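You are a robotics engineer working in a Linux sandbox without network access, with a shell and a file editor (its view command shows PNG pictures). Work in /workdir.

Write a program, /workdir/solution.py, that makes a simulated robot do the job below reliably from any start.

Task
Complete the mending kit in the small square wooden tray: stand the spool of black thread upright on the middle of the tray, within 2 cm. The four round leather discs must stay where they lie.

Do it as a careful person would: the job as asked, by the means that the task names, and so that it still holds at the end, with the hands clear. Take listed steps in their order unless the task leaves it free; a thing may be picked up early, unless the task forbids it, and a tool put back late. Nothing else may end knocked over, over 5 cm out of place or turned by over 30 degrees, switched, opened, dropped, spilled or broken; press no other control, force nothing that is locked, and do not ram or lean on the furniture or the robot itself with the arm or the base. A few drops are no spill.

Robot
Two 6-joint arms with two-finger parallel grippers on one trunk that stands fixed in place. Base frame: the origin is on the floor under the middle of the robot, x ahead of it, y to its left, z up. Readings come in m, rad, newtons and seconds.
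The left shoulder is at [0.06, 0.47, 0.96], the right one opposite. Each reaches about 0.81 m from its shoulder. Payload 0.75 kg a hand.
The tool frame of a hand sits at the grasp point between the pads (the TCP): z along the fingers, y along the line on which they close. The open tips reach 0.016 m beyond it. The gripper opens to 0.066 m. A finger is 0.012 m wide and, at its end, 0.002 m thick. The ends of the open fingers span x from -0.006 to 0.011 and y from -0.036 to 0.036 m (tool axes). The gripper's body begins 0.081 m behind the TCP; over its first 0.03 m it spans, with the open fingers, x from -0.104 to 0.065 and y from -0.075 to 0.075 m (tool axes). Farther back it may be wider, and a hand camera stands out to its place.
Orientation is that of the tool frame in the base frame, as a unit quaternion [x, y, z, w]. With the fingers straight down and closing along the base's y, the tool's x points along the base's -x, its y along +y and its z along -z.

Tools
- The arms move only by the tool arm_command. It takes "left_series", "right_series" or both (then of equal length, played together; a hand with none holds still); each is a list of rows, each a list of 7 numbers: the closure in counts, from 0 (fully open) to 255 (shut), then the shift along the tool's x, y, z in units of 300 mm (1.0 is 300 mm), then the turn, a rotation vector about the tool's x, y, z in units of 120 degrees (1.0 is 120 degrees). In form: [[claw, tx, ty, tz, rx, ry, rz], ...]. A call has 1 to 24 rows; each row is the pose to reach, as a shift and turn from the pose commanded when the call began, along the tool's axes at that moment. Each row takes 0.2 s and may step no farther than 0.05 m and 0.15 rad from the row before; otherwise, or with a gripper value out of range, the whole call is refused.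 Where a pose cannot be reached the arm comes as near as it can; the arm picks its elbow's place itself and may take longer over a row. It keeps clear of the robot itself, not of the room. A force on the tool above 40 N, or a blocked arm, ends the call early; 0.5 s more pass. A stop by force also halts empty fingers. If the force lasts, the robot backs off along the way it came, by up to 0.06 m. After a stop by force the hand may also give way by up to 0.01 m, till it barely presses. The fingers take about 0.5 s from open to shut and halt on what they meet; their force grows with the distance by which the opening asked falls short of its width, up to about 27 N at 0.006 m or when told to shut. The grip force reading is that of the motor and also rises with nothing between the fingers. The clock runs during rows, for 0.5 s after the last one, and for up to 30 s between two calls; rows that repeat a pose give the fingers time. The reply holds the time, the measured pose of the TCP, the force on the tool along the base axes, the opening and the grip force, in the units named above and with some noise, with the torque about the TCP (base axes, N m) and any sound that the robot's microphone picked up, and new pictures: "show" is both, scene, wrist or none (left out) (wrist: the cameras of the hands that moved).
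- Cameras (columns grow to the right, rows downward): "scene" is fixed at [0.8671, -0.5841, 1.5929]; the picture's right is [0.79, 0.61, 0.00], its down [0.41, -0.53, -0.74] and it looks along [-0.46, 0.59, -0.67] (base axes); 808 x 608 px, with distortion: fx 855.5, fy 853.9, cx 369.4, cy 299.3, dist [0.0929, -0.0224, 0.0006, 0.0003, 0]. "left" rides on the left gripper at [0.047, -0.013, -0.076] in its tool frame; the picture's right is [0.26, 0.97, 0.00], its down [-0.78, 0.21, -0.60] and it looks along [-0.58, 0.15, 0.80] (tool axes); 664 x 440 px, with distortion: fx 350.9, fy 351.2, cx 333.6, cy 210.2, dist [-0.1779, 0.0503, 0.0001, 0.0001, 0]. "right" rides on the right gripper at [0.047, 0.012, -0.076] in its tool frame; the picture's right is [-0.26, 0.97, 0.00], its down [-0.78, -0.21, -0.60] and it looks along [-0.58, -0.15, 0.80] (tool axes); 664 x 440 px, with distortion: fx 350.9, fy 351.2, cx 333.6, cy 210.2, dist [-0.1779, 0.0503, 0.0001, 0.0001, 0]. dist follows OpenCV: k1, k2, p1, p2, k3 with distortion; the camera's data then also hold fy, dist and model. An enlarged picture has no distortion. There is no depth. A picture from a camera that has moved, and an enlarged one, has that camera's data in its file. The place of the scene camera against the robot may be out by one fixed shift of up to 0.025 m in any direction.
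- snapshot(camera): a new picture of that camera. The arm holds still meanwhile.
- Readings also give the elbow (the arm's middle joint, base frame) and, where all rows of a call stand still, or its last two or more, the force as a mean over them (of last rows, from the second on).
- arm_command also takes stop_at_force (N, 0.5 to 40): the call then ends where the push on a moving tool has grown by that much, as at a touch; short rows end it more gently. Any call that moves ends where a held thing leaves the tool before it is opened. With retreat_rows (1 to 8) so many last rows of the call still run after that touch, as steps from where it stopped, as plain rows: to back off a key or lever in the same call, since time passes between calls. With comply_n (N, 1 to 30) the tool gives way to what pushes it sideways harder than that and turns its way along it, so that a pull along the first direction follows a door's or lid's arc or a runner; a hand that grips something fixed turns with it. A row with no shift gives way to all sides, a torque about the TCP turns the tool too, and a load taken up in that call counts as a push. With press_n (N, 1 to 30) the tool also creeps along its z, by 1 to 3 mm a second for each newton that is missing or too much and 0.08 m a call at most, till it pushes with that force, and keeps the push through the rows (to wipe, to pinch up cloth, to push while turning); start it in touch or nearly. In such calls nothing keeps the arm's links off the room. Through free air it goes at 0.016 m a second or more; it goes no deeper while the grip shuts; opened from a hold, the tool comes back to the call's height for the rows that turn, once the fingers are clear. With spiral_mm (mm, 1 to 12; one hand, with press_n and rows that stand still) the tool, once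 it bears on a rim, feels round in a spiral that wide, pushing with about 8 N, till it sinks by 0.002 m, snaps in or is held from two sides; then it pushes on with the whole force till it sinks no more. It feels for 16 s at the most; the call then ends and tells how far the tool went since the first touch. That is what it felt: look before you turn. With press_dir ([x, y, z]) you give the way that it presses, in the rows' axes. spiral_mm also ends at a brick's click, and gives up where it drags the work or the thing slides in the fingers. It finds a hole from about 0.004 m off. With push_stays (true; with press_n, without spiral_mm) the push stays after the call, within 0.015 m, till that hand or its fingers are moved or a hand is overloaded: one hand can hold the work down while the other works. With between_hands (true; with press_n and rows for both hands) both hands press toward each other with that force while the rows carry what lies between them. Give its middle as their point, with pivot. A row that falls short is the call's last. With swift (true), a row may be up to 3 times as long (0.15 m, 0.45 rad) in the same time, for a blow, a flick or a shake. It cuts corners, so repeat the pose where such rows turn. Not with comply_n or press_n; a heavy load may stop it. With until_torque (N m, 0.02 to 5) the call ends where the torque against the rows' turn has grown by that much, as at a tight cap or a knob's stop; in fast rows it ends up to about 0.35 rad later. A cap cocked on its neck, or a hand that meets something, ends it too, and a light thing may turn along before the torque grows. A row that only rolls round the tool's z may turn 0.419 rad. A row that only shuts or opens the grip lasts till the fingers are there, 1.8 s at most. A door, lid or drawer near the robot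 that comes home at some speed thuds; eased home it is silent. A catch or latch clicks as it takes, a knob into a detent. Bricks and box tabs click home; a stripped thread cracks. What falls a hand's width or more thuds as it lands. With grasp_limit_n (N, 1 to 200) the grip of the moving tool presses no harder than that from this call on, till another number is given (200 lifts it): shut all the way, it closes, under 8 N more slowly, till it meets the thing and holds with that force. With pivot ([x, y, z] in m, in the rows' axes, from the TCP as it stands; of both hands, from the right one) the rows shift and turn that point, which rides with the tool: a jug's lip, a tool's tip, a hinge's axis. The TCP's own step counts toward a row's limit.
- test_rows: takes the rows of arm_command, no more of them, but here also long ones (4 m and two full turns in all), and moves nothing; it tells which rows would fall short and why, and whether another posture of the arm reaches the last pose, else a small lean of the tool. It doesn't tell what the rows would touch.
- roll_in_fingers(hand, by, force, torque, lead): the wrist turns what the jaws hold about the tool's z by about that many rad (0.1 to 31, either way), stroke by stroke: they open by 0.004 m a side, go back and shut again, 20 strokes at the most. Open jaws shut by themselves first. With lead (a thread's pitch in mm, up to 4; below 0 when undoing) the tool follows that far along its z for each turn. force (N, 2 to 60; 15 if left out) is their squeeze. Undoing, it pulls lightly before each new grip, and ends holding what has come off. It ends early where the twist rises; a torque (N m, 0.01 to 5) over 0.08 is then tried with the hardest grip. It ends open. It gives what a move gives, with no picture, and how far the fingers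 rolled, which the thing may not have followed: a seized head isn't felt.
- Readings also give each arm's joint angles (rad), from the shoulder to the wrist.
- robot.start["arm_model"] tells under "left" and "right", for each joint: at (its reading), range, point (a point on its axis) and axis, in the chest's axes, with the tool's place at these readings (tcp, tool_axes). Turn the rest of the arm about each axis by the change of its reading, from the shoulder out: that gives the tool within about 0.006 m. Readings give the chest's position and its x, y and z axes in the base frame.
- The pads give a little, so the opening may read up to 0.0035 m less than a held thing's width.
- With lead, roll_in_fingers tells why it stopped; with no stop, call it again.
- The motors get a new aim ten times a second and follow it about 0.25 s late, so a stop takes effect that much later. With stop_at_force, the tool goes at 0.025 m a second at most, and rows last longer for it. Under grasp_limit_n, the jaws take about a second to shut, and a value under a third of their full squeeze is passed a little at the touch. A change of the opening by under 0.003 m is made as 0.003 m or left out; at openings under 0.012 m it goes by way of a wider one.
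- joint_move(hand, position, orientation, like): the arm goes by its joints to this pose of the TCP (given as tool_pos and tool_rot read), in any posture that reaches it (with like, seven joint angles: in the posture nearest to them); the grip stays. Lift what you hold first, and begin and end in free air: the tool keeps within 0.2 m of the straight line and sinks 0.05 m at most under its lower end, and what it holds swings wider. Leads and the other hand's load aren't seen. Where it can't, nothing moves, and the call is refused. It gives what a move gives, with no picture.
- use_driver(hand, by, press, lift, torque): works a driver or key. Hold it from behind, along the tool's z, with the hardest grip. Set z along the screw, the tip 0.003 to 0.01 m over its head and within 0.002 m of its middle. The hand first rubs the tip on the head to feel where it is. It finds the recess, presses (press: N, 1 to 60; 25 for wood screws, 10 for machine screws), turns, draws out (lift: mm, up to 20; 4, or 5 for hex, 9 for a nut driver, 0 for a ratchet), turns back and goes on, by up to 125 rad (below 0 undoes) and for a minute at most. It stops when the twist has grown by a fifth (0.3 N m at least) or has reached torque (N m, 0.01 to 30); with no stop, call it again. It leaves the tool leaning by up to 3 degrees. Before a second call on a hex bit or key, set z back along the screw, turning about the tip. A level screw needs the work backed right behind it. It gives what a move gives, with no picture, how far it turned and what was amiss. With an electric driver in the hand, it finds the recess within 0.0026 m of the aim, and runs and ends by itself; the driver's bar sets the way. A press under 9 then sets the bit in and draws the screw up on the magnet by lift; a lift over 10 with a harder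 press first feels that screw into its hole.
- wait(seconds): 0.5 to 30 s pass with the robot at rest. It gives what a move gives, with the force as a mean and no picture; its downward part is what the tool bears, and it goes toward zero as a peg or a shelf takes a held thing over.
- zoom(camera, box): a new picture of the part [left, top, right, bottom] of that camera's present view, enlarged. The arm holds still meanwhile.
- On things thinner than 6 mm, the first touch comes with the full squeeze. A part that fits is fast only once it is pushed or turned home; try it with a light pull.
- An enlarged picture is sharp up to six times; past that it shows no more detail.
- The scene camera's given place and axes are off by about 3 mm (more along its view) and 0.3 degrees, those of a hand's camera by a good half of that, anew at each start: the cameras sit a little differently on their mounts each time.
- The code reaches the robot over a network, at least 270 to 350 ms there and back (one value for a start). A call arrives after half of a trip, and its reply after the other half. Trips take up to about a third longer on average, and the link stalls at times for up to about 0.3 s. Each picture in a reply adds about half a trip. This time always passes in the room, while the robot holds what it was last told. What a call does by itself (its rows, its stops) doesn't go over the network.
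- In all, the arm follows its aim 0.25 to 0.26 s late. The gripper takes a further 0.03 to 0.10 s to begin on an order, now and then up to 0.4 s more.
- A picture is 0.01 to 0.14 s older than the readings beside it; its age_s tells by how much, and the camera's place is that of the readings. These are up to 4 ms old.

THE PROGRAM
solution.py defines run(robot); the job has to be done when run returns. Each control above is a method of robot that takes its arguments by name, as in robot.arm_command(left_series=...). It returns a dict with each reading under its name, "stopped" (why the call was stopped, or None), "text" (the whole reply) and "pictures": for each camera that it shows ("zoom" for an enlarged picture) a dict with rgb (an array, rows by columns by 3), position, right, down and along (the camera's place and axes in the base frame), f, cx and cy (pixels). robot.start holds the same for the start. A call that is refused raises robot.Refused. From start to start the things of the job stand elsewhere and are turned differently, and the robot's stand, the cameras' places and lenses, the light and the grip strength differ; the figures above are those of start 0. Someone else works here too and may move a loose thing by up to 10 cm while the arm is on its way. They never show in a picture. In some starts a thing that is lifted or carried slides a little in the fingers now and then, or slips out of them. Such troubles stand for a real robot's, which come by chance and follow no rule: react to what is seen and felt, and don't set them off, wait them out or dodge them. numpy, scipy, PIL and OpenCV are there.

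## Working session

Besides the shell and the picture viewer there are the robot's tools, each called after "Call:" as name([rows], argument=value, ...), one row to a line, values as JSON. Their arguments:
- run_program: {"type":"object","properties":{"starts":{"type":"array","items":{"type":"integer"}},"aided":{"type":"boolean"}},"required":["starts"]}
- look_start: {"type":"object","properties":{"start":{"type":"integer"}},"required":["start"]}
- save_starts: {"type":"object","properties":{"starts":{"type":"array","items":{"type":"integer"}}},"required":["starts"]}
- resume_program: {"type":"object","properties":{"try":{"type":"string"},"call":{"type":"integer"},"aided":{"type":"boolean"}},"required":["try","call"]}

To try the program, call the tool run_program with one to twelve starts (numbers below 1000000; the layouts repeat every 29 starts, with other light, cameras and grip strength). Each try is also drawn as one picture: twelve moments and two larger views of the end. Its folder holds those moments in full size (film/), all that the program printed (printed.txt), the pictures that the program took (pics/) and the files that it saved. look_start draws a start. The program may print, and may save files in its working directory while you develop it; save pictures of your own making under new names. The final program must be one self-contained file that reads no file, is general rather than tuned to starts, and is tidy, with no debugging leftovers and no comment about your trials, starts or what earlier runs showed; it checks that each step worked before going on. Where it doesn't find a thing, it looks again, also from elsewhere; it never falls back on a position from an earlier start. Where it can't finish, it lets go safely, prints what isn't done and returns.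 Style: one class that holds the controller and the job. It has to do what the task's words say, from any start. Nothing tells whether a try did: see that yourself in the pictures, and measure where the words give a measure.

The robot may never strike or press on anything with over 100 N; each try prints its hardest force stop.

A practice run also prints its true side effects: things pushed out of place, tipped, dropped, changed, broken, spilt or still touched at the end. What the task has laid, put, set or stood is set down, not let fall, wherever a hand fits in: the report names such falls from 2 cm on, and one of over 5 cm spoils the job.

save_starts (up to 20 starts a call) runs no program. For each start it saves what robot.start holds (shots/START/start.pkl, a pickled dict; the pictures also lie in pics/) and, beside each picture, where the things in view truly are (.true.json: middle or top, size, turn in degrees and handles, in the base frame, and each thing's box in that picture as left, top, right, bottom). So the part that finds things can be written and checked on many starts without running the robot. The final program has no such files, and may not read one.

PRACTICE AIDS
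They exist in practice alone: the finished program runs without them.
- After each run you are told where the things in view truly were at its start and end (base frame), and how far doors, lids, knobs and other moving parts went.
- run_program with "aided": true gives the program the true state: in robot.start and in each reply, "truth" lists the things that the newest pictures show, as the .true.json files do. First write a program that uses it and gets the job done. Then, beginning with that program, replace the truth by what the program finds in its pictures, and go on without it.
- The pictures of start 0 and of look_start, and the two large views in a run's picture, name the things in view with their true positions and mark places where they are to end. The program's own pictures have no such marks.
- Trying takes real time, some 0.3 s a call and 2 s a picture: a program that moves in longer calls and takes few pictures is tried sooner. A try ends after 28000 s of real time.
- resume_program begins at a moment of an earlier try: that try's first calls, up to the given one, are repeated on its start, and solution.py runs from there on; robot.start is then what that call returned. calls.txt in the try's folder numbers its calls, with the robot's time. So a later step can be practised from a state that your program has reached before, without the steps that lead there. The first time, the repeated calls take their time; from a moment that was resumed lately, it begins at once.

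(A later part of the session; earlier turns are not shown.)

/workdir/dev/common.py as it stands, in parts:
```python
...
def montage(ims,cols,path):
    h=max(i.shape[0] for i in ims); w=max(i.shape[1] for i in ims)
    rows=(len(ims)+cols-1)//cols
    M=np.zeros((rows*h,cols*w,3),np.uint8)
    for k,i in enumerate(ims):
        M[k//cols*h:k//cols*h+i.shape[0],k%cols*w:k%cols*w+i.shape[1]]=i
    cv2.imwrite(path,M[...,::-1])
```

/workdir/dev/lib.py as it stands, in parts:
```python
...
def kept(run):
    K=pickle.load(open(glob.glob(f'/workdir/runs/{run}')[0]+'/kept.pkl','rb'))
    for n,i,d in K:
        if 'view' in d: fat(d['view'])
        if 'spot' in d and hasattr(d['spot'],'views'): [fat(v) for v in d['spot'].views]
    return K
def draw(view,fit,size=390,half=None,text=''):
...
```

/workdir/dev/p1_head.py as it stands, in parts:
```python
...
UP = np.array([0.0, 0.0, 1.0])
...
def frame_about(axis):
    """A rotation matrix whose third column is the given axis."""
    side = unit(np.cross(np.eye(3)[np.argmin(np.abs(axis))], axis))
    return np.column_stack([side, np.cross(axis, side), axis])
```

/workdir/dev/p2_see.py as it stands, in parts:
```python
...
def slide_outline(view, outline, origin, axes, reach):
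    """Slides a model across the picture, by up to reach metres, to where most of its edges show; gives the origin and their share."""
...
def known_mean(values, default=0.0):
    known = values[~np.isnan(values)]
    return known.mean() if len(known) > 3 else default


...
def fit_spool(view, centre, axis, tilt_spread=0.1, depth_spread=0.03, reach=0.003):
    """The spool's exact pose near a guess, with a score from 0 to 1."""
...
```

```bash
cd /workdir/dev && cat p5_job.py devtail.py build.sh
```

```text
# ---------------------------------------------------------------- the job

class SpoolJob:
    """Finds spool and tray, carries the spool over with one arm or both in turn, and checks how it stands."""

    def __init__(self, robot):
        self.robot, self.state = robot, robot.start
        self.arms = [describe_arm(robot.start, hand) for hand in ("left", "right")]
        self.heights = np.full(MAP_SHAPE[:2], np.nan)
        self.field = np.ones(MAP_SHAPE)
        self.spool = self.tray = None

    # ---- moving

    def joints(self, arm):
        return np.array(self.state[arm.hand + "_joint angles"])[JOINTS] * arm.signs

    def pose(self, arm):
        return tool_pose(arm, self.joints(arm) + arm.offset)

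    def opening(self, arm):
        return self.state[arm.hand + "_grip_width"]

    def send(self, arm, commands):
        """Commands rows of joint angles, as steps of the tool that the robot accepts."""
        steps = [arm.command]
        for q in np.clip(commands + commands[-1:], arm.low - 0.02, arm.high - 0.003):
            (p0, p1), (r0, r1) = tool_pose(arm, np.array([steps[-1], q]))
            parts = int(max(np.linalg.norm(p1 - p0) / 0.045, np.linalg.norm(turn_vector(r0.T @ r1)) / 0.135)) + 1
            steps += list(np.linspace(steps[-1], q, parts + 1)[1:])
        for first in range(0, len(steps) - 1, 24):
            positions, axes = tool_pose(arm, np.array(steps[first:first + 25]))
            rows = np.column_stack([np.full(len(axes) - 1, arm.claw), (positions[1:] - positions[0]) @ axes[0] / 0.3,
                                    turn_vector(axes[0].T @ axes[1:]) / np.radians(120)])
            self.state = self.robot.arm_command(**{arm.hand + "_series": rows.tolist()}, show="none")
            if self.state["stopped"]:
                arm.command = self.joints(arm) - arm.lag.mean(0)
                raise RuntimeError(f"the {arm.hand} arm was stopped: {self.state['stopped']}")
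            arm.command = steps[first + len(rows)]

    def grip(self, arm, opening):
        arm.claw = int(round(255 * (1 - opening / FULL_OPENING)))
        self.send(arm, [arm.command] * 3)

    def follow(self, arm, path, step, free=True):
        """Leads the arm along a path of joint angles, commanding ahead by what each joint's friction holds back."""
        arm.parked = False
        here = start = self.joints(arm)
        lag, way, commands = here - arm.command, np.zeros(6), []
        for q in paced(arm, path, step):
            moving = np.abs(q - here) > 0.002
            way, here = np.where(moving, np.sign(q - here), way), np.where(moving, q, here)
            lag = np.where(way > 0, np.minimum(arm.lag[0], lag), np.where(way < 0, np.maximum(arm.lag[1], lag), lag))
            commands.append(here - lag)
        self.send(arm, commands)
        now = self.joints(arm)
        self.note('follow', arm.hand, 'way', way.astype(int), 'moved', ((now - start) * 1000).round().astype(int), 'lag', ((now - arm.command) * 1000).round().astype(int), 'err', ((now - path[-1]) * 1000).round().astype(int), 'mm', ((tool_pose(arm, now)[0] - tool_pose(arm, path[-1])[0]) * 1000).round(1))
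        for side, sign in enumerate((1, -1) if free else ()):
            turned = (way == sign) & ((np.abs(now - start) > 0.003) | ((path[-1] - now) * sign > 0.002))
            arm.lag[side] += np.where(turned, np.clip(0.6 * (now - arm.command - arm.lag[side]), -0.012, 0.012), 0)

    def move(self, arm, position, axes, step=SLOW, free=True):
        """Moves the tool in a straight line."""
        self.follow(arm, straight(arm, self.joints(arm), position, axes), step, free)

    def travel(self, arm, position, axes):
        """Moves the tool up, over whatever is or may be in the way, and down to the pose."""
        here, facing = self.pose(arm)
        body = hand_points(self.opening(arm))
        if arm.load:
            body = np.vstack([body, spool_points(arm.load)])
        tops = ndimage.maximum_filter(np.nan_to_num(self.heights, nan=TABLE_Z + 0.1), 11) + 0.015
        goal = np.clip(joint_angles(arm, position, axes), arm.low, arm.high)
        for level in np.arange(TABLE_Z + 0.08, TABLE_Z + 0.3, 0.01):
            rise = straight(arm, self.joints(arm), here + UP * max(level - here[2], 0), facing)
            fall = straight(arm, goal, position + UP * max(level - position[2], 0), axes)[::-1]
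            across = np.linspace(rise[-1], fall[0], 24)
            positions, frames = tool_pose(arm, across + arm.offset)
            points = positions[:, None] + body @ np.swapaxes(frames, 1, 2)
            if np.all(points[..., 2] > tops[map_cells(points)[:2]]):
                break
        self.note('travel level', round(level, 3))
        self.follow(arm, np.vstack([rise, across, fall]), CARRY if arm.load else FAST)

    def back_off(self, arm):
        """Draws the fingers back along their own direction."""
        position, axes = self.pose(arm)
        self.move(arm, position - STAND_OFF * axes[:, 2], axes)

    def park(self, arm):
        """Brings the arm to rest high up before its shoulder; the joint move also makes its command known."""
        if arm.parked:
            return
        q = resting_angles(arm, np.array(self.robot.start["pictures"]["scene"]["position"]))
        if arm.command is not None:
            self.travel(arm, *tool_pose(arm, q + arm.offset))
        position, axes = tool_pose(arm, q)
        self.state = self.robot.joint_move(hand=arm.hand, position=position.tolist(),
                                           orientation=Rotation.from_matrix(axes).as_quat().tolist(),
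                                           like=np.insert(q * arm.signs, 2, 0).tolist())
        arm.command, arm.parked = q, True
        if arm.claw:
            self.grip(arm, FULL_OPENING)

    # ---- looking

    def look(self, arm, picture=None):
        """A view from the hand's camera, put where the hand truly is, with the fingers and their load masked."""
        view = make_view(picture or self.robot.snapshot(camera=arm.hand)["pictures"][arm.hand])
        view.joints, view.tool, view.whole = self.joints(arm), tool_pose(arm, self.joints(arm)), view.usable.copy()
        self.relocate(arm, view)
        bodies = [(np.array(part) + [0, self.opening(arm) / 2, 0]) * [1, side, 1] for side in (-1, 1) for part in FINGER_PARTS]
        for corners in bodies + ([spool_points(arm.load)] if arm.load else []):
            mask_out(view, view.tool[0] + corners @ view.tool[1].T, int(view.f / 40))
        return view

    def relocate(self, arm, view, *fits):
        """Moves a view, and what was found in it, by what has since been learnt of the joints' errors."""
        (old, old_axes), (new, new_axes) = view.tool, tool_pose(arm, view.joints + arm.offset)
        change = new_axes @ old_axes.T
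        view.position, view.axes, view.tool = new + change @ (view.position - old), view.axes @ change.T, (new, new_axes)
        for fit in fits:
            fit.origin, fit.axis, fit.axes = new + change @ (fit.origin - old), change @ fit.axis, change @ fit.axes

    def calibrate(self, arm, view, fit, spot):
        """Adds a sighting of a thing that stands level at a spot, and works out the joints' errors anew."""
        position, axes = view.tool
        sight = unit(fit.origin - view.position)
        flat = unit(sight * [1, 1, 0])
        depth_spread = 0.02 * np.linalg.norm(fit.origin - view.position)
        tilt_spreads = (0.008, 0.008) if spot.flat else (0.04, 0.015)
        arm.sightings = arm.sightings[-11:] + [Record(
            joints=view.joints, origin=(fit.origin - position) @ axes, axis=fit.axis @ axes, spot=spot,
            shift_weight=frame_about(sight) / [0.0015, 0.0015, depth_spread],
            tilt_weight=np.column_stack([flat, np.cross(UP, flat)]) / tilt_spreads)]
        spots = list({id(seen.spot): seen.spot for seen in arm.sightings}.values())

        def residuals(x):
            for each, xy in zip(spots, x[6:].reshape(-1, 2)):
                each.place[:2] = xy
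            poses = tool_pose(arm, np.array([seen.joints for seen in arm.sightings]) + x[:6])
            gaps = [np.append((p + r @ seen.origin - seen.spot.place) @ seen.shift_weight, r @ seen.axis @ seen.tilt_weight)
                    for seen, p, r in zip(arm.sightings, *poses)]
            return np.append(np.array(gaps) * 0.9 ** np.arange(len(gaps))[::-1, None], x[:6] / [0.025, 0.02, 0.025, 0.05, 0.05, 0.05])

        x = least_squares(residuals, np.concatenate([arm.offset] + [each.place[:2] for each in spots]), loss="soft_l1").x
        residuals(x)
        arm.offset = x[:6]
        self.relocate(arm, view, fit)
        self.note('calibrate', arm.hand, 'score %.2f' % fit.score, 'at', fit.origin.round(4), 'tilt', np.degrees(fit.axis[:2]).round(1), 'offset', np.degrees(arm.offset).round(1))

    def enlarge(self, arm, view, place, size):
        """An enlarged view of a place."""
        local = view.axes @ (place - view.position)
        pixel = cv2.projectPoints(local[None], np.zeros(3), np.zeros(3), *view.lens)[0].ravel()
        half = np.array([1.5, 1]) * np.clip(size * view.f / local[2], 40, 150)
        pixel = np.clip(pixel, half, view.size - half)
        box = np.concatenate([pixel - half, pixel + half]).astype(int).tolist()
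        return self.look(arm, self.robot.zoom(camera=arm.hand, box=box)["pictures"]["zoom"])

    def search_spool(self, view, middle, radius):
        """Fits of the spool, standing or lying, round a place; the best come first."""
        def within(points):
            return np.linalg.norm((points - middle)[:, :2], axis=1) < radius

        fits = [fit_spool(view, *guess) for guess in spool_guesses(view, False, within, TABLE_Z + np.array([-0.015, 0, 0.015]), 4)]
        return sorted((fit for fit in fits if fit.score > 0.45), key=lambda fit: -fit.score)

    def search_tray(self, view, middle, half):
        """The tray's fit round a place, or None."""
        centre, axes, likeness = tray_guess(view, middle, half)
        fit = fit_tray(view, centre, axes)
        fit = fit_tray(view, fit.origin, fit.axes, reach=0.003)
        self.note('search_tray', '%.2f %.2f' % (likeness, fit.score), fit.origin.round(3))
        return fit if likeness > 0.45 and fit.score > 0.5 else None

    def survey(self, arm, spot, find=None):
        """Maps the things round a spot from four views; find(view, place) fits the thing that is there."""
        views, fits = [], []
        for above_tips, yaw in [(-0.001, 0.16), (-0.001, -0.16), (0.02, -0.13), (0.02, 0.13)]:
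            self.travel(arm, *viewpoint(arm, spot.place, 0.36, above_tips, yaw))
            views.append(self.look(arm))
            if find:
                fits.append(find(views[-1], spot.place))
                self.keep('sfit', view=views[-1], fit=fits[-1])
                if not fits[-1]:
                    raise RuntimeError("what was seen a moment ago is no longer there")
                self.calibrate(arm, views[-1], fits[-1], spot)
        for view, fit in zip(views, fits):
            self.relocate(arm, view, fit)
            sight = unit(fit.origin - view.position)
            view.position = spot.place - sight * (sight @ (spot.place - view.position))
        points = relief(views, spot.place)
        if find and not spot.flat:
            points = points[np.linalg.norm((points - spot.place)[:, :2], axis=1) > 0.019]
        seen = sum(sample(view.usable, project(view, map_places(TABLE_Z + 0.07))) for view in views) > 1
        seen &= np.abs(map_places(0) - spot.place)[..., :2].max(2) < SURVEY_HALF
        heights = height_map(points)
        self.heights = np.where(seen, heights, np.fmax(self.heights, np.where(heights > TABLE_Z, heights, np.nan)))
        self.field = distance_field(self.heights)
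        self.keep('survey', spot=spot, views=views, heights=self.heights, points=points)
        return views

    def scene(self):
        return make_view(self.robot.snapshot(camera="scene")["pictures"]["scene"])

    def find_tray(self, arm):
        """Looks for the tray with the hand's camera, first where it was last seen."""
        last = self.tray.place
        for distance, shift in [(0.3, 0), (0.4, 0), (0.4, 0.1), (0.4, -0.1)]:
            place = last + shift * heading(bearing(arm, last))
            self.travel(arm, *viewpoint(arm, place, distance, 0.012))
            view = self.look(arm)
            fit = self.search_tray(view, last, 0.14)
            self.keep('tray', view=view, fit=fit)
            if fit:
                if self.tray.hand != arm.hand or np.linalg.norm(fit.origin - last) > 0.015:
                    self.tray = Record(place=np.append(fit.origin[:2], TABLE_Z), flat=True, hand=arm.hand)
                self.calibrate(arm, view, fit, self.tray)
                self.tray.fit = fit
                return
        raise RuntimeError("the tray is not to be seen")

    def find_spool(self, arm, place):
        self.travel(arm, *viewpoint(arm, place, 0.36, 0.004))
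        view = self.look(arm)
        fits = self.search_spool(view, place, 0.15)
        if not fits:
            raise RuntimeError("the spool is not to be seen")
        self.spool = Record(place=np.append(fits[0].origin[:2], TABLE_Z + SPOOL_HALF), flat=False)
        self.calibrate(arm, view, fits[0], self.spool)

    def free_spot(self, arm):
        """A bare spot of the table, well clear of other things, that both arms reach."""
        middle = np.mean([each.shoulder for each in self.arms], 0) * [1, 1, 0] + [0.46, 0, TABLE_Z]
        views = self.survey(arm, Record(place=middle))
        votes = np.array([bare_table(view) for view in views])
        bare = (votes.sum(0) > 1) & (bare_table(self.overview) >= 0)
        places = map_places(TABLE_Z)
        reach = np.max([np.linalg.norm((places - each.shoulder)[..., :2], axis=2) for each in self.arms], 0)
        room = ndimage.distance_transform_edt(bare) * MAP_CELL
        worth = np.minimum(room, 0.06) - 0.1 * np.abs(reach - 0.64) - np.maximum(reach - 0.69, 0)
        best = np.unravel_index(np.argmax(worth), worth.shape)
        self.note('free spot', places[best], room[best])
        self.keep('bare', bare=bare, votes=votes, scene=bare_table(self.overview))
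        if room[best] < 0.025:
            raise RuntimeError("there is no free spot on the table")
        return places[best]

    # ---- planning

    def best_pose(self, arm, hold, centre, axis):
        """The tool pose at a spool's place that leaves the most room, with its worth and its gap to other things."""
        positions, axes = poses_round(hold, centre, axis)
        stops = [positions, positions - STAND_OFF * axes[..., 2], positions + 0.06 * UP]
        room = np.min([joint_room(arm, stop, axes) for stop in stops], 0)
        if room.max() < 0.004:
            return None
        positions, axes, room = (part[room >= 0.004] for part in (positions, axes, room))
        hand = hand_points(NARROW_OPENING)
        swept = np.concatenate([hand - back * UP for back in np.linspace(0, STAND_OFF, 5)])
        points = positions[:, None] + swept @ np.swapaxes(axes, 1, 2)
        gaps = ndimage.map_coordinates(self.field, np.moveaxis((points - MAP_CORNER) / MAP_CELL, -1, 0), order=1, mode="nearest")
        gap = np.minimum(gaps.min(1), points[:, swept[:, 2] < -0.05, 2].min(1) - TABLE_Z - 0.002)
        twist = np.abs(joint_angles(arm, positions, axes)[:, 3])
        worth = np.minimum(gap, 0.018) + 0.25 * np.minimum(gap, 0.035) + 0.3 * np.minimum(room, 0.016) - 0.001 * twist
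        worth -= 1e-4 * np.sum(gaps < 0.002, 1)
        best = np.argmax(worth)
        return Record(position=positions[best], axes=axes[best], worth=worth[best], gap=gap[best], room=room[best], hold=hold)

    def plan_grip(self, arm, goal):
        """The best way to take the spool so that it can also be stood at the goal, or None."""
        plans = []
        for lean, (height, depth, merit) in product(np.radians(np.arange(10, 71, 2)), GRIPS):
            take = self.best_pose(arm, holding(lean, height, depth), self.spool.place, UP)
            put = take and self.best_pose(arm, take.hold, goal + SPOOL_HALF * UP, UP)
            if put:
                plans.append((take.worth + 0.5 * put.worth - 0.005 * lean + merit, take, put, lean))
        if not plans:
            return None
        _, take, put, lean = max(plans, key=lambda plan: plan[0])
        self.note('plan', arm.hand, 'lean', np.degrees(lean).round(), take.hold.height, *[f'| gap {p.gap:.3f} room {p.room:.3f} yaw {np.degrees(np.arctan2(p.axes[1, 2], p.axes[0, 2]) - bearing(arm, p.position)):.0f}' for p in (take, put)])
        self.keep('plan', take=take, put=put, spool=self.spool.place)
        return take

    # ---- handling

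    def pick(self, arm, plan):
        """Closes in on the spool, looking again at every stop, and grips it."""
        centre, axes, hold = self.spool.place, plan.axes, plan.hold
        self.travel(arm, centre - axes @ (hold.origin + STAND_OFF * UP), axes)
        self.grip(arm, NARROW_OPENING)
        for back, reach in [(STAND_OFF / 2, 0.016), (0, 0.008), (0, 0.008), (0, 0.008), (None, 0.008)]:
            view = self.look(arm)
            fit = track_spool(view, centre, UP, reach)
            self.keep('fit', view=view, fit=fit)
            if fit.score < 0.42:
                self.note('score', fit.score)
                raise RuntimeError("the spool is no longer where it was seen")
            self.calibrate(arm, view, fit, self.spool)
            position, facing = self.pose(arm)
            centre = fit.origin
            miss = (centre + 0.017 * UP - position) @ facing - (hold.origin + 0.017 * hold.axis)
            self.note('miss', (miss * 1000).round(1), 'seams %.2f' % fit.seams)
            if back is None or np.all(np.abs(miss) < [0.003, 0.003, 0.005]):
                break
            self.move(arm, centre - axes @ (hold.origin + back * UP), axes)
        self.grip(arm, 0)
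        self.note('grip', self.opening(arm), self.state[arm.hand + '_grasp_force'])
        if not 0.01 < self.opening(arm) < 0.024:
            raise RuntimeError("the fingers missed the spool")
        arm.load = Record(origin=(centre - position) @ facing * [1, 0, 1], axis=unit(UP @ facing * [1, 0, 1]))
        self.check_load(arm)

    def check_load(self, arm):
        """Measures how the spool sits in the fingers."""
        view = self.look(arm)
        position, axes = view.tool
        bare = Record(**{**vars(view), "usable": view.whole})
        fit = fit_spool(bare, position + axes @ arm.load.origin, axes @ arm.load.axis, 0.05, 0.002)
        self.keep('load', view=bare, fit=fit, load=arm.load)
        origin, axis = (fit.origin - position) @ axes, fit.axis @ axes
        self.note('load score %.2f seams %.2f' % (fit.score, fit.seams), (origin * 1000).round(1), np.degrees(axis).round(1), 'was', (arm.load.origin * 1000).round(1), np.degrees(arm.load.axis).round(1), self.opening(arm))
        if self.opening(arm) < 0.01:
            raise RuntimeError("the spool slipped out of the fingers")
        if fit.seams > 0.5:
            arm.load = Record(origin=origin, axis=axis)
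        return view

    def set_down(self, arm, foot, on_tray):
        """Stands the held spool at a place: lowers it until the arm no longer follows, lets go and draws back."""
        plan = self.best_pose(arm, arm.load, foot + SPOOL_HALF * UP, UP)
        if not plan:
            raise RuntimeError("the place for the spool is out of reach")
        axes = plan.axes
        self.travel(arm, plan.position + 0.03 * UP, axes)
        view = self.check_load(arm)
        if on_tray:
            fit = fit_tray(view, self.tray.fit.origin, self.tray.fit.axes, tilt_spread=0.02, depth_spread=0.01, reach=0.008)
            fit = fit_tray(view, fit.origin, fit.axes, tilt_spread=0.02, depth_spread=0.01, reach=0.003)
            self.keep('tray', view=view, fit=fit)
            self.note('hover tray %.2f' % fit.score, ((fit.origin - self.tray.fit.origin) * 1000).round(1))
            if fit.score < 0.45:
                raise RuntimeError("the tray is not under the spool")
            self.calibrate(arm, view, fit, self.tray)
            foot = fit.origin + TRAY_FLOOR * UP
        axes = turn(np.cross(axes @ arm.load.axis, UP)) @ axes
        goal = foot + SPOOL_HALF * UP - axes @ arm.load.origin
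        self.move(arm, goal + 0.012 * UP, axes)
        for depth in (0.003, 0.009, 0.015, 0.021, 0.027):
            self.move(arm, goal - depth * UP, axes, free=False)
            position, facing = self.pose(arm)
            self.note('foot', depth, ((position + facing @ (arm.load.origin - SPOOL_HALF * arm.load.axis) - foot) * 1000).round(1))
            if depth > 0.005 and position[2] > goal[2] - depth + 0.006:
                break
        else:
            raise RuntimeError("the spool met nothing to stand on")
        self.send(arm, [self.joints(arm) - 0.75 * arm.lag.mean(0)])
        self.keep('fit', view=self.look(arm), fit=None)
        arm.load = None
        self.grip(arm, NARROW_OPENING)
        self.note('released', ((self.pose(arm)[0] - position) * 1000).round(1))
        self.back_off(arm)

    def offset_on_tray(self, arm):
        """How far the spool stands from the tray's middle; infinite if it is not seen standing there."""
        self.grip(arm, FULL_OPENING)
        self.travel(arm, *viewpoint(arm, self.tray.place, 0.24, 0.004))
        view = self.look(arm)
        tray = self.search_tray(view, self.tray.place, 0.03)
        spool = track_spool(view, tray.origin + (TRAY_FLOOR + SPOOL_HALF) * tray.axis, tray.axis, 0.02)
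        self.keep('fit', view=view, fit=spool)
        sight = unit(spool.origin - view.position)
        centre = spool.origin + sight * (TRAY_FLOOR + SPOOL_HALF - (spool.origin - tray.origin) @ tray.axis) / (sight @ tray.axis)
        self.note('final %.2f %.2f' % (spool.score, spool.seams), ((centre - tray.origin) * 1000).round(1), np.degrees(angle_between(spool.axis, tray.axis)).round(1))
        return np.linalg.norm(np.cross(centre - tray.origin, tray.axis)) if spool.score > 0.4 else np.inf

    def recover(self):
        for arm in self.arms:
            if arm.command is not None and not arm.parked:
                if self.opening(arm) < 0.01:
                    arm.load = None
                if not arm.load:
                    self.grip(arm, NARROW_OPENING)
                    if self.pose(arm)[0][2] < TABLE_Z + 0.08:
                        self.back_off(arm)
                else:
                    return True
            self.park(arm)

    def attempt(self):
        if self.recover():
            return True
        scene = self.overview = self.scene() if self.tray else make_view(self.robot.start["pictures"]["scene"])
        self.keep('scene', view=scene)
        middle = np.array([0.55, 0.0, TABLE_Z])
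        tray = self.search_tray(scene, middle, 0.32).origin * [1, 1, 0] + TABLE_Z * UP
        self.tray = Record(place=tray, hand=None)
        fits = self.search_spool(scene, middle, 0.4)
        spool = fits[0].origin if fits and fits[0].score > 0.56 else self.spool.place if self.spool else np.array([0.63, -0.17, 0])
        spool = spool * [1, 1, 0] + (TABLE_Z + SPOOL_HALF) * UP
        arm = min(self.arms, key=lambda arm: max(distance_from(arm, spool), distance_from(arm, tray)) + (distance_from(arm, spool) > 0.745) * distance_from(arm, spool))
        direct = distance_from(arm, tray) < 0.76
        self.find_spool(arm, spool)
        if direct:
            self.find_tray(arm)
            self.survey(arm, self.tray, lambda view, place: self.search_tray(view, place, 0.04))
        goal = self.tray.place + TRAY_FLOOR * UP if direct else self.free_spot(arm)
        self.survey(arm, self.spool, lambda view, place: next(iter(self.search_spool(view, place, 0.03)), None))
        plan = self.plan_grip(arm, goal)
        if not direct:
            self.pick(arm, plan)
            self.set_down(arm, goal, False)
            self.spool.place = goal
            return False
        self.pick(arm, plan)
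        self.find_tray(arm)
        self.check_load(arm)
        self.set_down(arm, self.tray.fit.origin + TRAY_FLOOR * UP, True)
        return self.offset_on_tray(arm) < 0.012

    def run(self):
        for _ in range(3):
            try:
                if self.attempt():
                    break
            except (RuntimeError, self.robot.Refused) as trouble:
                print("Starting over:", trouble)
                self.note("Starting over:", trouble, self.state["text"][-200:].replace("\n"," "))
        self.recover()


import pickle, time, copy, traceback
np.set_printoptions(precision=4,suppress=True,linewidth=220)
class Logged:
    def __init__(s,r): s.r=r; s.start=r.start; s.Refused=r.Refused; s.log=[('start',{},r.start)]; s.n=0
    def __getattr__(s,n):
        def f(**k):
            s.n+=1; x=getattr(s.r,n)(**k); s.log.append((n,k,x)); return x
        return f
def _slim(x):
    if isinstance(x,Record):
        return Record(**{k:(v.clip(0,255).astype(np.uint8) if k=='rgb' else _slim(v)) for k,v in vars(x).items() if k!='pale'})
    if isinstance(x,list): return [_slim(v) for v in x]
    return copy.deepcopy(x)
def run(robot):
    R=Logged(robot); out=open('notes.txt','w'); kept=[]
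    def note(self,*a): print(R.n,'%.1f'%self.state['clock'],*a,file=out,flush=True)
    def keep(self,name,**k): kept.append((name,R.n,{a:_slim(b) for a,b in k.items()}))
    SpoolJob.note=note; SpoolJob.keep=keep
    try: SpoolJob(R).run()
    except Exception: print(traceback.format_exc()[-400:]); print(traceback.format_exc(),file=out,flush=True)
    finally:
        pickle.dump(R.log,open('log.pkl','wb')); pickle.dump(kept,open('kept.pkl','wb'))
cd /workdir/dev; cat p[0-9]_*.py devtail.py > ../solution.py; python -c "compile(open('/workdir/solution.py').read(),'s','exec')"
```

```bash
cd /workdir/dev && cat lib.py show.py offl.py t_trk.py common.py; ls /workdir /workdir/* | head -120
```

```text
import glob,pickle,sys
exec(''.join(open(f).read() for f in sorted(glob.glob('/workdir/dev/p[0-9]_*.py'))))
from common import montage, load, starts
np.set_printoptions(precision=4,suppress=True,linewidth=200)
def fat(v):
    v.rgb=v.rgb.astype(np.float32); v.pale=(v.rgb.min(2)+v.rgb[...,1])/2; return v
def kept(run):
    K=pickle.load(open(glob.glob(f'/workdir/runs/{run}')[0]+'/kept.pkl','rb'))
    for n,i,d in K:
        if 'view' in d: fat(d['view'])
        if 'spot' in d and hasattr(d['spot'],'views'): [fat(v) for v in d['spot'].views]
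    return K
def draw(view,fit,size=390,half=None,text=''):
    if fit is None: c=view.centre-[0,70]; h=190; px=[]; ag=[]
    else:
        px=project(view,fit.origin+fit.points@fit.axes.T); c=(px.max(0)+px.min(0))/2; h=int(half or np.abs(px-c).max()*1.3); ag=fit.agreement
    k=size/2/h
    M=np.array([[k,0,-(c[0]-h)*k],[0,k,-(c[1]-h)*k]])
    im=cv2.warpAffine(view.rgb*(.7+.3*view.usable[...,None])+(1-view.usable[...,None])*np.float32([0,0,25]),M,(size,size),flags=cv2.INTER_CUBIC).clip(0,255).astype(np.uint8)
    for p,a in zip(px,ag):
        cv2.circle(im,tuple(int(v*16) for v in (p-c+h)*k),18,(0,0,255) if np.isnan(a) else (0,255,0) if a>.5 else (255,0,255),-1,cv2.LINE_AA,4)
    cv2.putText(im,text+(' %.2f'%fit.score if fit else ''),(4,16),0,.5,(255,255,0),1)
    return im
def hmap(H,marks=()):
    c=cv2.applyColorMap(((np.nan_to_num(H)-.735)/.15*255).clip(0,255).astype(np.uint8),cv2.COLORMAP_TURBO)[...,::-1]*~np.isnan(H)[...,None]
    c=cv2.resize(c,None,fx=2,fy=2,interpolation=cv2.INTER_NEAREST)
    for m in marks: i,j=(np.array(m[:2])-MAP_CORNER[:2])/MAP_CELL*2+1; cv2.circle(c,(int(j),int(i)),2,(255,255,255),-1)
    return np.ascontiguousarray(c[::-1,::-1])
from lib import *
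K=kept(sys.argv[1]); ims=[]
for n,i,d in K:
    if n in('fit','tray'): ims.append(draw(d['view'],d['fit'],text=str(i)))
H=[d for n,i,d in K if n=='survey']
if H: ims.append(hmap(H[-1]['heights'],[h['spot'].place for h in H])[5:395,105:495])
a,b=(int(x) for x in sys.argv[2:4]) if len(sys.argv)>2 else (0,99)
montage(ims[a:b],4,'m.png')
from lib import *
import lib,time
from clut import layout
from clear import dist
class Fake:
    def __init__(s,st): s.start=st
def job(run):
    L=pickle.load(open(glob.glob(f'/workdir/runs/{run}')[0]+'/log.pkl','rb'))
    SpoolJob.note=lambda s,*a: setattr(s,'last',' '.join(str(x) for x in a)); SpoolJob.keep=lambda s,*a,**k: None
    return SpoolJob(Fake(L[0][2])),L
def true_gaps(s,plan,spool,opening=None):
    R,t,sp,tr,_=layout(s); hand=hand_points(opening or NARROW_OPENING)
    P=np.concatenate([hand-b*UP for b in np.linspace(0,.07,15)])@plan.axes.T+plan.position-spool+np.r_[sp,.778]
    P[:,:2]=(P[:,:2]-t)@R
    return [round(v.min()*1000) for v in dist(P)]
def remap(d):
    views=[fat(v) for v in d['views']]; pts=relief(views,d['spot'].place)
    pts=pts[np.linalg.norm((pts-d['spot'].place)[:,:2],axis=1)>.019]
    return height_map(pts)
if __name__=='__main__':
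  ims=[]
  for run in sys.argv[1:]:
    J,L=job(run); K=kept(run); s=int(run.split('start')[1])
    k=[j for j,x in enumerate(K) if x[0]=='plan'][0]; d=K[k-1][2]; hand='left' if 'left_series' in [x for x in L[:K[k][1]+1] if x[0]=='arm_command'][-1][1] else 'right'
    arm=J.arms[hand=='right']
    line=[l for l in open(f'../runs/{run}/notes.txt') if 'calibrate' in l and int(l.split()[0])<=K[k][1]][-1]; arm.offset=np.radians(np.array(line.split('offset')[1].strip(' []\n').split(),float))
    t=time.time(); J.heights=remap(d); t1=time.time(); J.field=distance_field(J.heights); J.spool=d['spot']; put=K[k][2]['put']; t2=time.time()
    plan=J.plan_grip(arm,put.position+put.axes@put.hold.origin-SPOOL_HALF*UP)
    print(run,J.last,'true glass/pins/skein',true_gaps(s,plan,J.spool.place),'%.1f %.1f %.1f'%(t1-t,t2-t1,time.time()-t2))
    im=hmap(J.heights,[J.spool.place]+list(plan.position+hand_points(NARROW_OPENING)[:170:3]@plan.axes.T)); i,j=(J.spool.place[:2]-MAP_CORNER[:2])/MAP_CELL*2; i,j=int(400-i),int(600-j); ims.append(cv2.resize(im[max(i-100,0):i+100,j-100:j+100],None,fx=1.5,fy=1.5))
  montage(ims,5,'m.png')
from lib import *
rng=np.random.default_rng(0)
for run in sys.argv[1:]:
    o=[]
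    for n,i,d in kept(run):
        if n=='fit' and d['fit']:
            v,f=d['view'],d['fit']; r=[track_spool(v,f.origin+rng.normal(0,.003,3),UP,.012) for _ in range(4)]
            o.append('%d:%.2f/%.2f(%.1f)'%(i,min(x.score for x in r),min(x.seams for x in r),1000*np.std([x.origin for x in r],0).max()))
    print(run,*o)
import pickle, json, numpy as np, cv2, os
def load(s):
    d=pickle.load(open(f'/workdir/shots/{s}/start.pkl','rb'))
    t={c:json.load(open(f'/workdir/shots/{s}/pics/000_{c}.true.json'))['things'] for c in ['scene','left','right']}
    return d,t
def starts():
    return sorted(int(x) for x in os.listdir('/workdir/shots'))
def montage(ims,cols,path):
    h=max(i.shape[0] for i in ims); w=max(i.shape[1] for i in ims)
    rows=(len(ims)+cols-1)//cols
    M=np.zeros((rows*h,cols*w,3),np.uint8)
    for k,i in enumerate(ims):
        M[k//cols*h:k//cols*h+i.shape[0],k%cols*w:k%cols*w+i.shape[1]]=i
    cv2.imwrite(path,M[...,::-1])
/workdir/solution.py

/workdir:
dev
pics
runs
shots
solution.py
start0

/workdir/dev:
S7.pkl
build.sh
cal.py
clear.py
clut.py
common.py
ctl.py
data7.py
devtail.py
explib.py
kin.py
lib.py
logwrap.py
m.png
m0.png
m12.png
m18.png
m24.png
m30.png
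m36.png
m6.png
offl.py
old
p1_head.py
p2_see.py
p3_room.py
p4_kin.py
p5_job.py
show.py
sp.png
t_E.py
t_J.py
t_park.py
t_prof.py
t_scene.py
t_st.py
t_tall.py
t_trk.py
t_v.py
t_w.py
t_x.py

/workdir/pics:

/workdir/runs:
003_start0
004_start0
005_start0
006_start0
007_start1
007_start12
007_start14
007_start19
007_start25
007_start7
008_start0
009_start0
010_start1
010_start14
010_start25
010_start5
010_start7
010_start9
011_start1
011_start14
011_start25
011_start5
011_start7
011_start9

/workdir/shots:
0
1
10
11
12
13
14
15
16
17
18
19
2
20
21
22
23
24
25
26
27
28
29
3
30
31
32
33
34
35
36
37
38
39
4
5
6
7
```

View /workdir/start0/pics/000_scene.png

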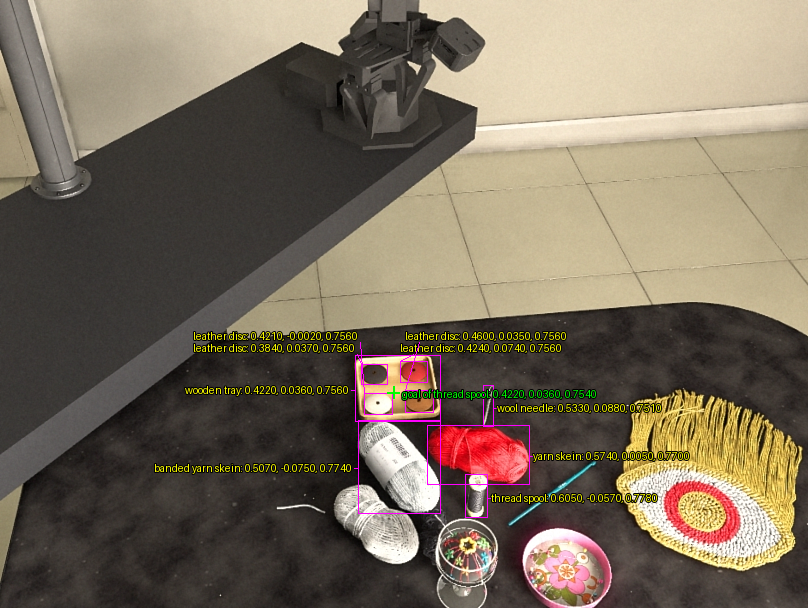

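```bash
cd /workdir/dev && cat > t_trk2.py <<'E'
from lib import *
import time
rng=np.random.default_rng(0)
def q(f): return known_mean(f.agreement)+f.seams
def track2(view, centre, axis, reach):
    slid=slide_outline(view, spool_outline, centre, frame_about(axis), reach)[0]
    fits=[fit_spool(view, slid, axis, 0.06, 0.01, span) for span in (0.0015,0.003)]
    fits+=[fit_spool(view, f.origin, f.axis, 0.06, 0.01, 0.001) for f in fits]
    return max(fits,key=q)
for run in sys.argv[1:]:
    o=[]
    for n,i,d in kept(run):
        if n=='fit' and d['fit']:
            v,f=d['view'],d['fit']; t=time.time(); r=[track2(v,f.origin+rng.normal(0,.003,3),UP,.012) for _ in range(4)]
            o.append('%d:%.2f/%.2f/%.2f(%.1f)'%(i,min(x.score for x in r),min(x.seams for x in r),min(known_mean(x.agreement) for x in r),1000*np.std([x.origin for x in r],0).max()))
    print(run,*o, '%.2f'%((time.time()-t)/4))
E
python t_trk2.py 009_start0 011_start1 011_start5 011_start7 011_start9 011_start14 011_start25; python show.py 011_start7; cat ../runs/011_start1/notes.txt | grep -v -e follow -e travel | tail -32 | cut -c1-200
```

```text
009_start0 18:0.75/0.87/0.81(0.0) 20:0.70/0.86/0.82(0.0) 22:0.58/0.75/0.72(0.0) 24:0.37/0.81/0.81(0.0) 26:0.07/0.44/0.32(3.1) 28:0.18/0.74/0.55(0.1) 37:0.69/0.81/0.71(0.0) 0.07
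011_start1 23:0.66/0.89/0.78(0.0) 25:0.28/0.71/0.52(2.0) 52:0.64/0.89/0.77(0.0) 54:0.55/0.85/0.73(0.0) 56:0.59/0.79/0.68(0.0) 95:0.77/0.92/0.86(0.1) 97:0.73/0.87/0.82(0.0) 99:0.64/0.80/0.75(0.0) 120:0.64/0.88/0.73(0.1) 0.06
011_start5 25:0.63/0.81/0.78(0.0) 27:0.60/0.86/0.75(0.0) 29:0.21/0.69/0.72(0.0) 58:0.61/0.81/0.75(0.0) 60:0.60/0.85/0.74(0.0) 62:0.20/0.68/0.71(0.0) 91:0.62/0.82/0.75(0.0) 93:0.58/0.86/0.75(0.0) 95:0.30/0.77/0.57(0.0) 0.07
011_start7 25:0.78/0.90/0.85(0.0) 27:0.75/0.85/0.79(0.0) 29:0.74/0.80/0.70(0.0) 50:0.65/0.78/0.70(0.1) 0.07
011_start9 25:0.71/0.88/0.79(0.0) 27:0.75/0.88/0.81(0.0) 29:0.67/0.70/0.71(0.0) 31:0.62/0.75/0.75(0.0) 48:0.64/0.83/0.71(0.0) 0.07
011_start14 25:0.56/0.75/0.71(0.0) 27:0.63/0.44/0.50(1.7) 29:0.58/0.68/0.64(0.0) 0.07
011_start25 25:0.68/0.82/0.78(0.0) 27:0.66/0.84/0.75(0.0) 29:0.50/0.51/0.45(3.8) 0.07
80 143.8 search_tray 0.78 0.75 [ 0.671 -0.158  0.753]
80 143.8 calibrate right score 0.75 at [ 0.6711 -0.1612  0.7537] tilt [ 0.  -0.2] offset [-0.   0.3  0.1  0.  -1.1  1.4]
82 146.3 search_tray 0.77 0.74 [ 0.672 -0.162  0.754]
82 146.3 calibrate right score 0.74 at [ 0.6722 -0.1617  0.7533] tilt [0.1 0. ] offset [-0.   0.4  0.1  0.  -1.2  1.3]
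84 148.9 search_tray 0.76 0.74 [ 0.673 -0.164  0.753]
84 148.9 calibrate right score 0.74 at [ 0.6723 -0.165   0.7528] tilt [-0.1 -0.1] offset [-0.   0.4  0.1 -0.  -1.2  1.7]
86 153.4 calibrate right score 0.84 at [0.4933 0.0043 0.7641] tilt [2.1 2.5] offset [-0.   0.3 -0.1  0.  -0.9  1.5]
88 156.1 calibrate right score 0.85 at [0.4931 0.0027 0.7684] tilt [1.8 1.1] offset [-0.1  0.1 -0.3  0.  -0.6  1.6]
90 158.6 calibrate right score 0.88 at [ 0.4887 -0.0017  0.7726] tilt [0.6 0.3] offset [-0.1 -0.2  0.1  0.  -0.8  1.6]
92 161.1 calibrate right score 0.87 at [ 0.4897 -0.0009  0.7711] tilt [0.8 1.1] offset [-0.1 -0.3  0.1  0.1 -0.7  1.7]
92 161.1 plan right lean 32.0 | gap 0.071 room 0.024 yaw -2 | gap 0.040 room 0.017 yaw -1
95 167.4 calibrate right score 0.77 at [ 0.4836 -0.0019  0.7791] tilt [1.2 1.2] offset [-0.  -0.1 -0.1  0.3 -0.5  1.4]
95 167.4 miss [-0.4  3.5 67.7] seams 0.92
97 170.5 calibrate right score 0.73 at [ 0.4832 -0.0024  0.7793] tilt [1.9 1.4] offset [-0.   0.  -0.2  0.3 -0.4  1.4]
97 170.5 miss [-3.  -0.9 31.5] seams 0.87
99 173.4 calibrate right score 0.64 at [ 0.4824 -0.0033  0.7792] tilt [2.2 1.5] offset [-0.   0.2 -0.3  0.3 -0.4  1.4]
99 173.4 miss [ 1.2 -0.5 -1.2] seams 0.81
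100 175.9 grip 0.0151 24.4
101 175.9 load score 0.70 seams 0.74 [15.1  0.1 16. ] [-32.5  -0.2 -47.2] was [14.3 -0.  16.1] [-30.7   0.  -48.4] 0.0151
103 180.8 search_tray 0.36 0.25 [ 0.656 -0.172  0.753]
105 184.2 search_tray 0.42 0.20 [ 0.57  -0.3    0.753]
107 187.3 search_tray 0.53 0.87 [ 0.668 -0.163  0.759]
107 187.3 calibrate right score 0.87 at [ 0.6667 -0.1644  0.7579] tilt [ 0.2 -3.6] offset [ 0.   0.1 -0.1  0.2 -0.2  1.2]
108 187.3 load score 0.36 seams 0.74 [14.   0.  15.7] [-31.7  -0.1 -47.7] was [15.1  0.1 16. ] [-32.5  -0.2 -47.2] 0.0151
110 192.2 load score 0.26 seams 0.74 [15.3 -0.  16. ] [-32.   -0.3 -47.5] was [14.   0.  15.7] [-31.7  -0.1 -47.7] 0.0151
110 192.2 hover tray 0.65 [ 2.6 -1.4 -6.1]
110 192.2 calibrate right score 0.65 at [ 0.6697 -0.1667  0.7517] tilt [ 1.  -0.1] offset [ 0.   0.1 -0.1  0.  -0.2  0.8]
112 196.8 foot 0.003 [ 0.9 -0.9 -2.5]
113 198.4 foot 0.009 [ 4.5  1.1 -2.8]
116 202.1 released [1.  0.8 2.6]
120 209.6 search_tray 0.57 0.67 [ 0.668 -0.164  0.753]
120 209.6 final 0.64 0.88 [ 5.2 -0.1 32. ] 0.2
```

View /workdir/dev/m.png

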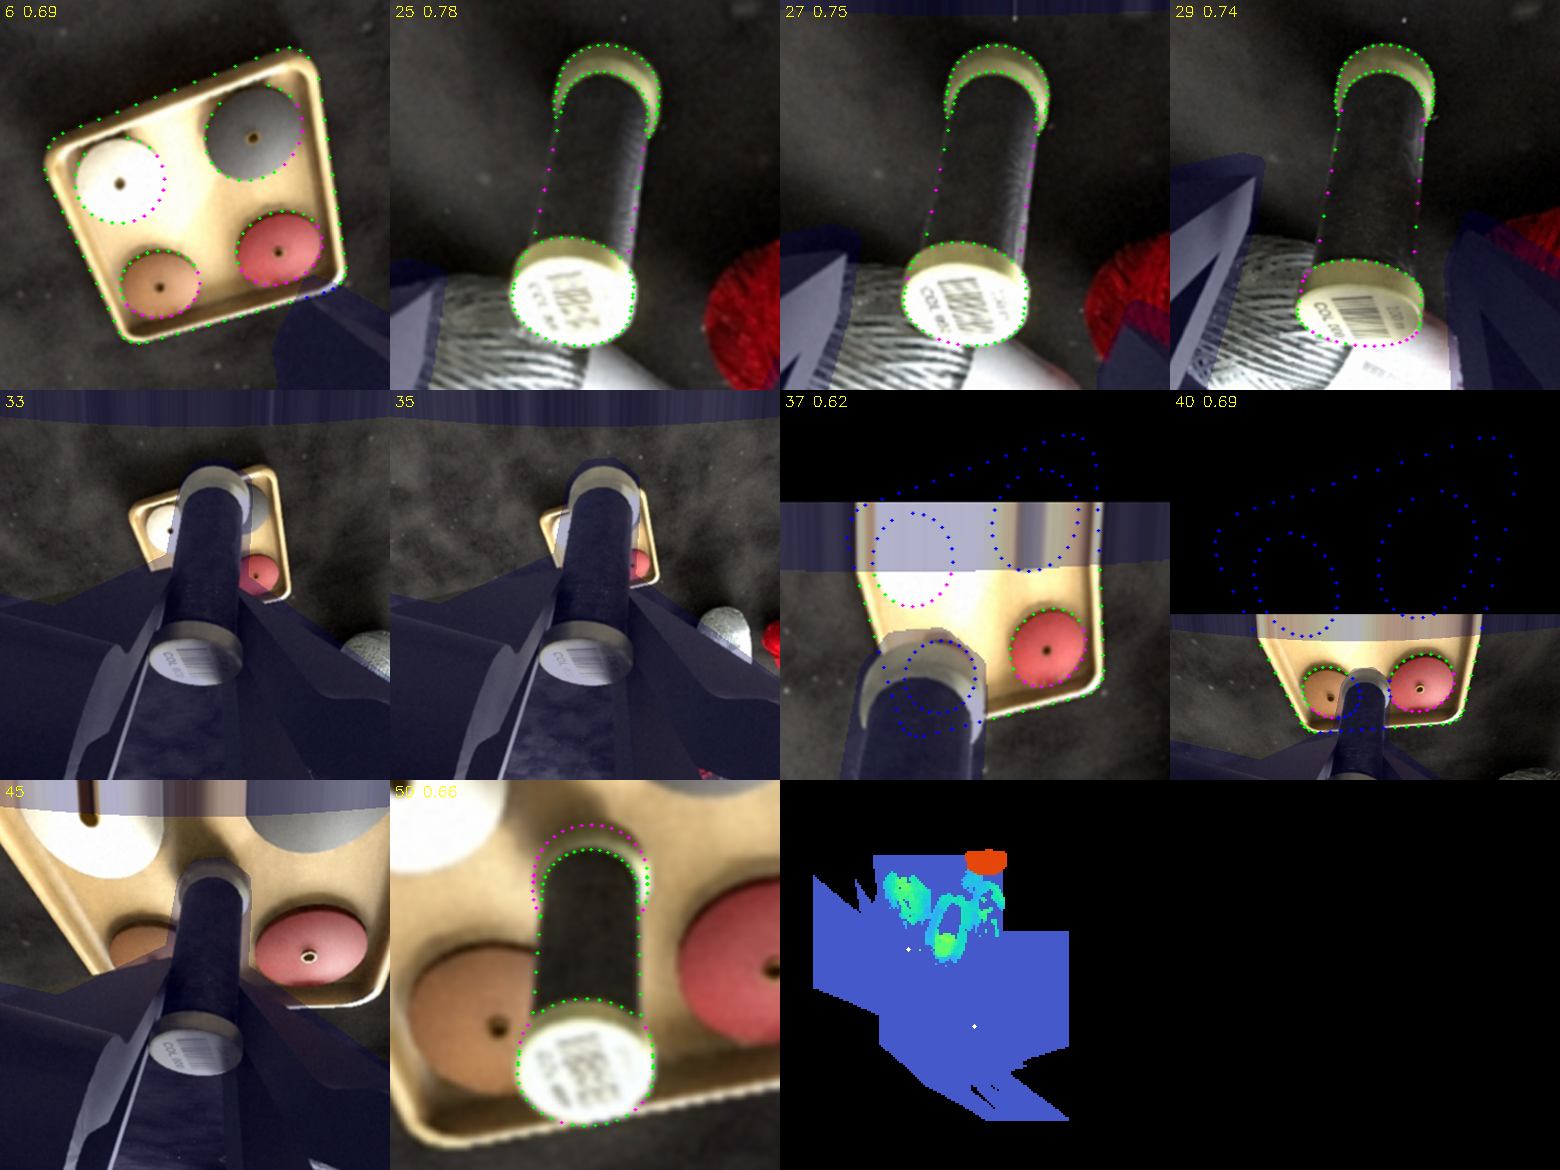

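```bash
cd /workdir/dev && cat > t_trk3.py <<'E'
exec(open('t_trk2.py').read().split('for run in')[0])
ims=[]
for run,idx in [('009_start0',26),('011_start1',25),('011_start14',27),('011_start25',29)]:
    for n,i,d in kept(run):
        if n=='fit' and i==idx:
            v,f=d['view'],d['fit']; r=sorted([track2(v,f.origin+rng.normal(0,.003,3),UP,.012) for _ in range(8)],key=q)
            print(run,[(round(q(x),2),((x.origin-r[-1].origin)*1000).round(1).tolist()) for x in r[::2]+r[-1:]])
            ims+= [draw(v,r[0],300),draw(v,r[-1],300)]
montage(ims,4,'m.png')
E
python t_trk3.py
```

```text
009_start0 [(np.float64(0.63), [-4.0, -4.9, -0.9]), (np.float64(0.68), [-0.2, 0.0, -7.7]), (np.float64(0.74), [-4.2, -5.4, -0.6]), (np.float64(1.23), [0.0, 0.0, -0.0]), (np.float64(1.23), [0.0, 0.0, 0.0])]
011_start1 [(np.float64(1.24), [-2.5, 0.5, 4.6]), (np.float64(1.53), [-0.0, 0.0, 0.0]), (np.float64(1.53), [0.0, -0.0, -0.0]), (np.float64(1.53), [0.0, -0.0, -0.0]), (np.float64(1.53), [0.0, 0.0, 0.0])]
011_start14 [(np.float64(0.95), [-4.0, 0.2, 0.8]), (np.float64(1.31), [-0.0, -0.0, 0.0]), (np.float64(1.31), [-0.0, -0.0, 0.0]), (np.float64(1.31), [-0.0, -0.0, 0.0]), (np.float64(1.31), [0.0, 0.0, 0.0])]
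011_start25 [(np.float64(1.29), [-0.0, -0.1, 0.0]), (np.float64(1.29), [-0.0, -0.0, 0.0]), (np.float64(1.3), [0.0, 0.0, -0.0]), (np.float64(1.3), [-0.0, -0.0, -0.0]), (np.float64(1.3), [0.0, 0.0, 0.0])]
```

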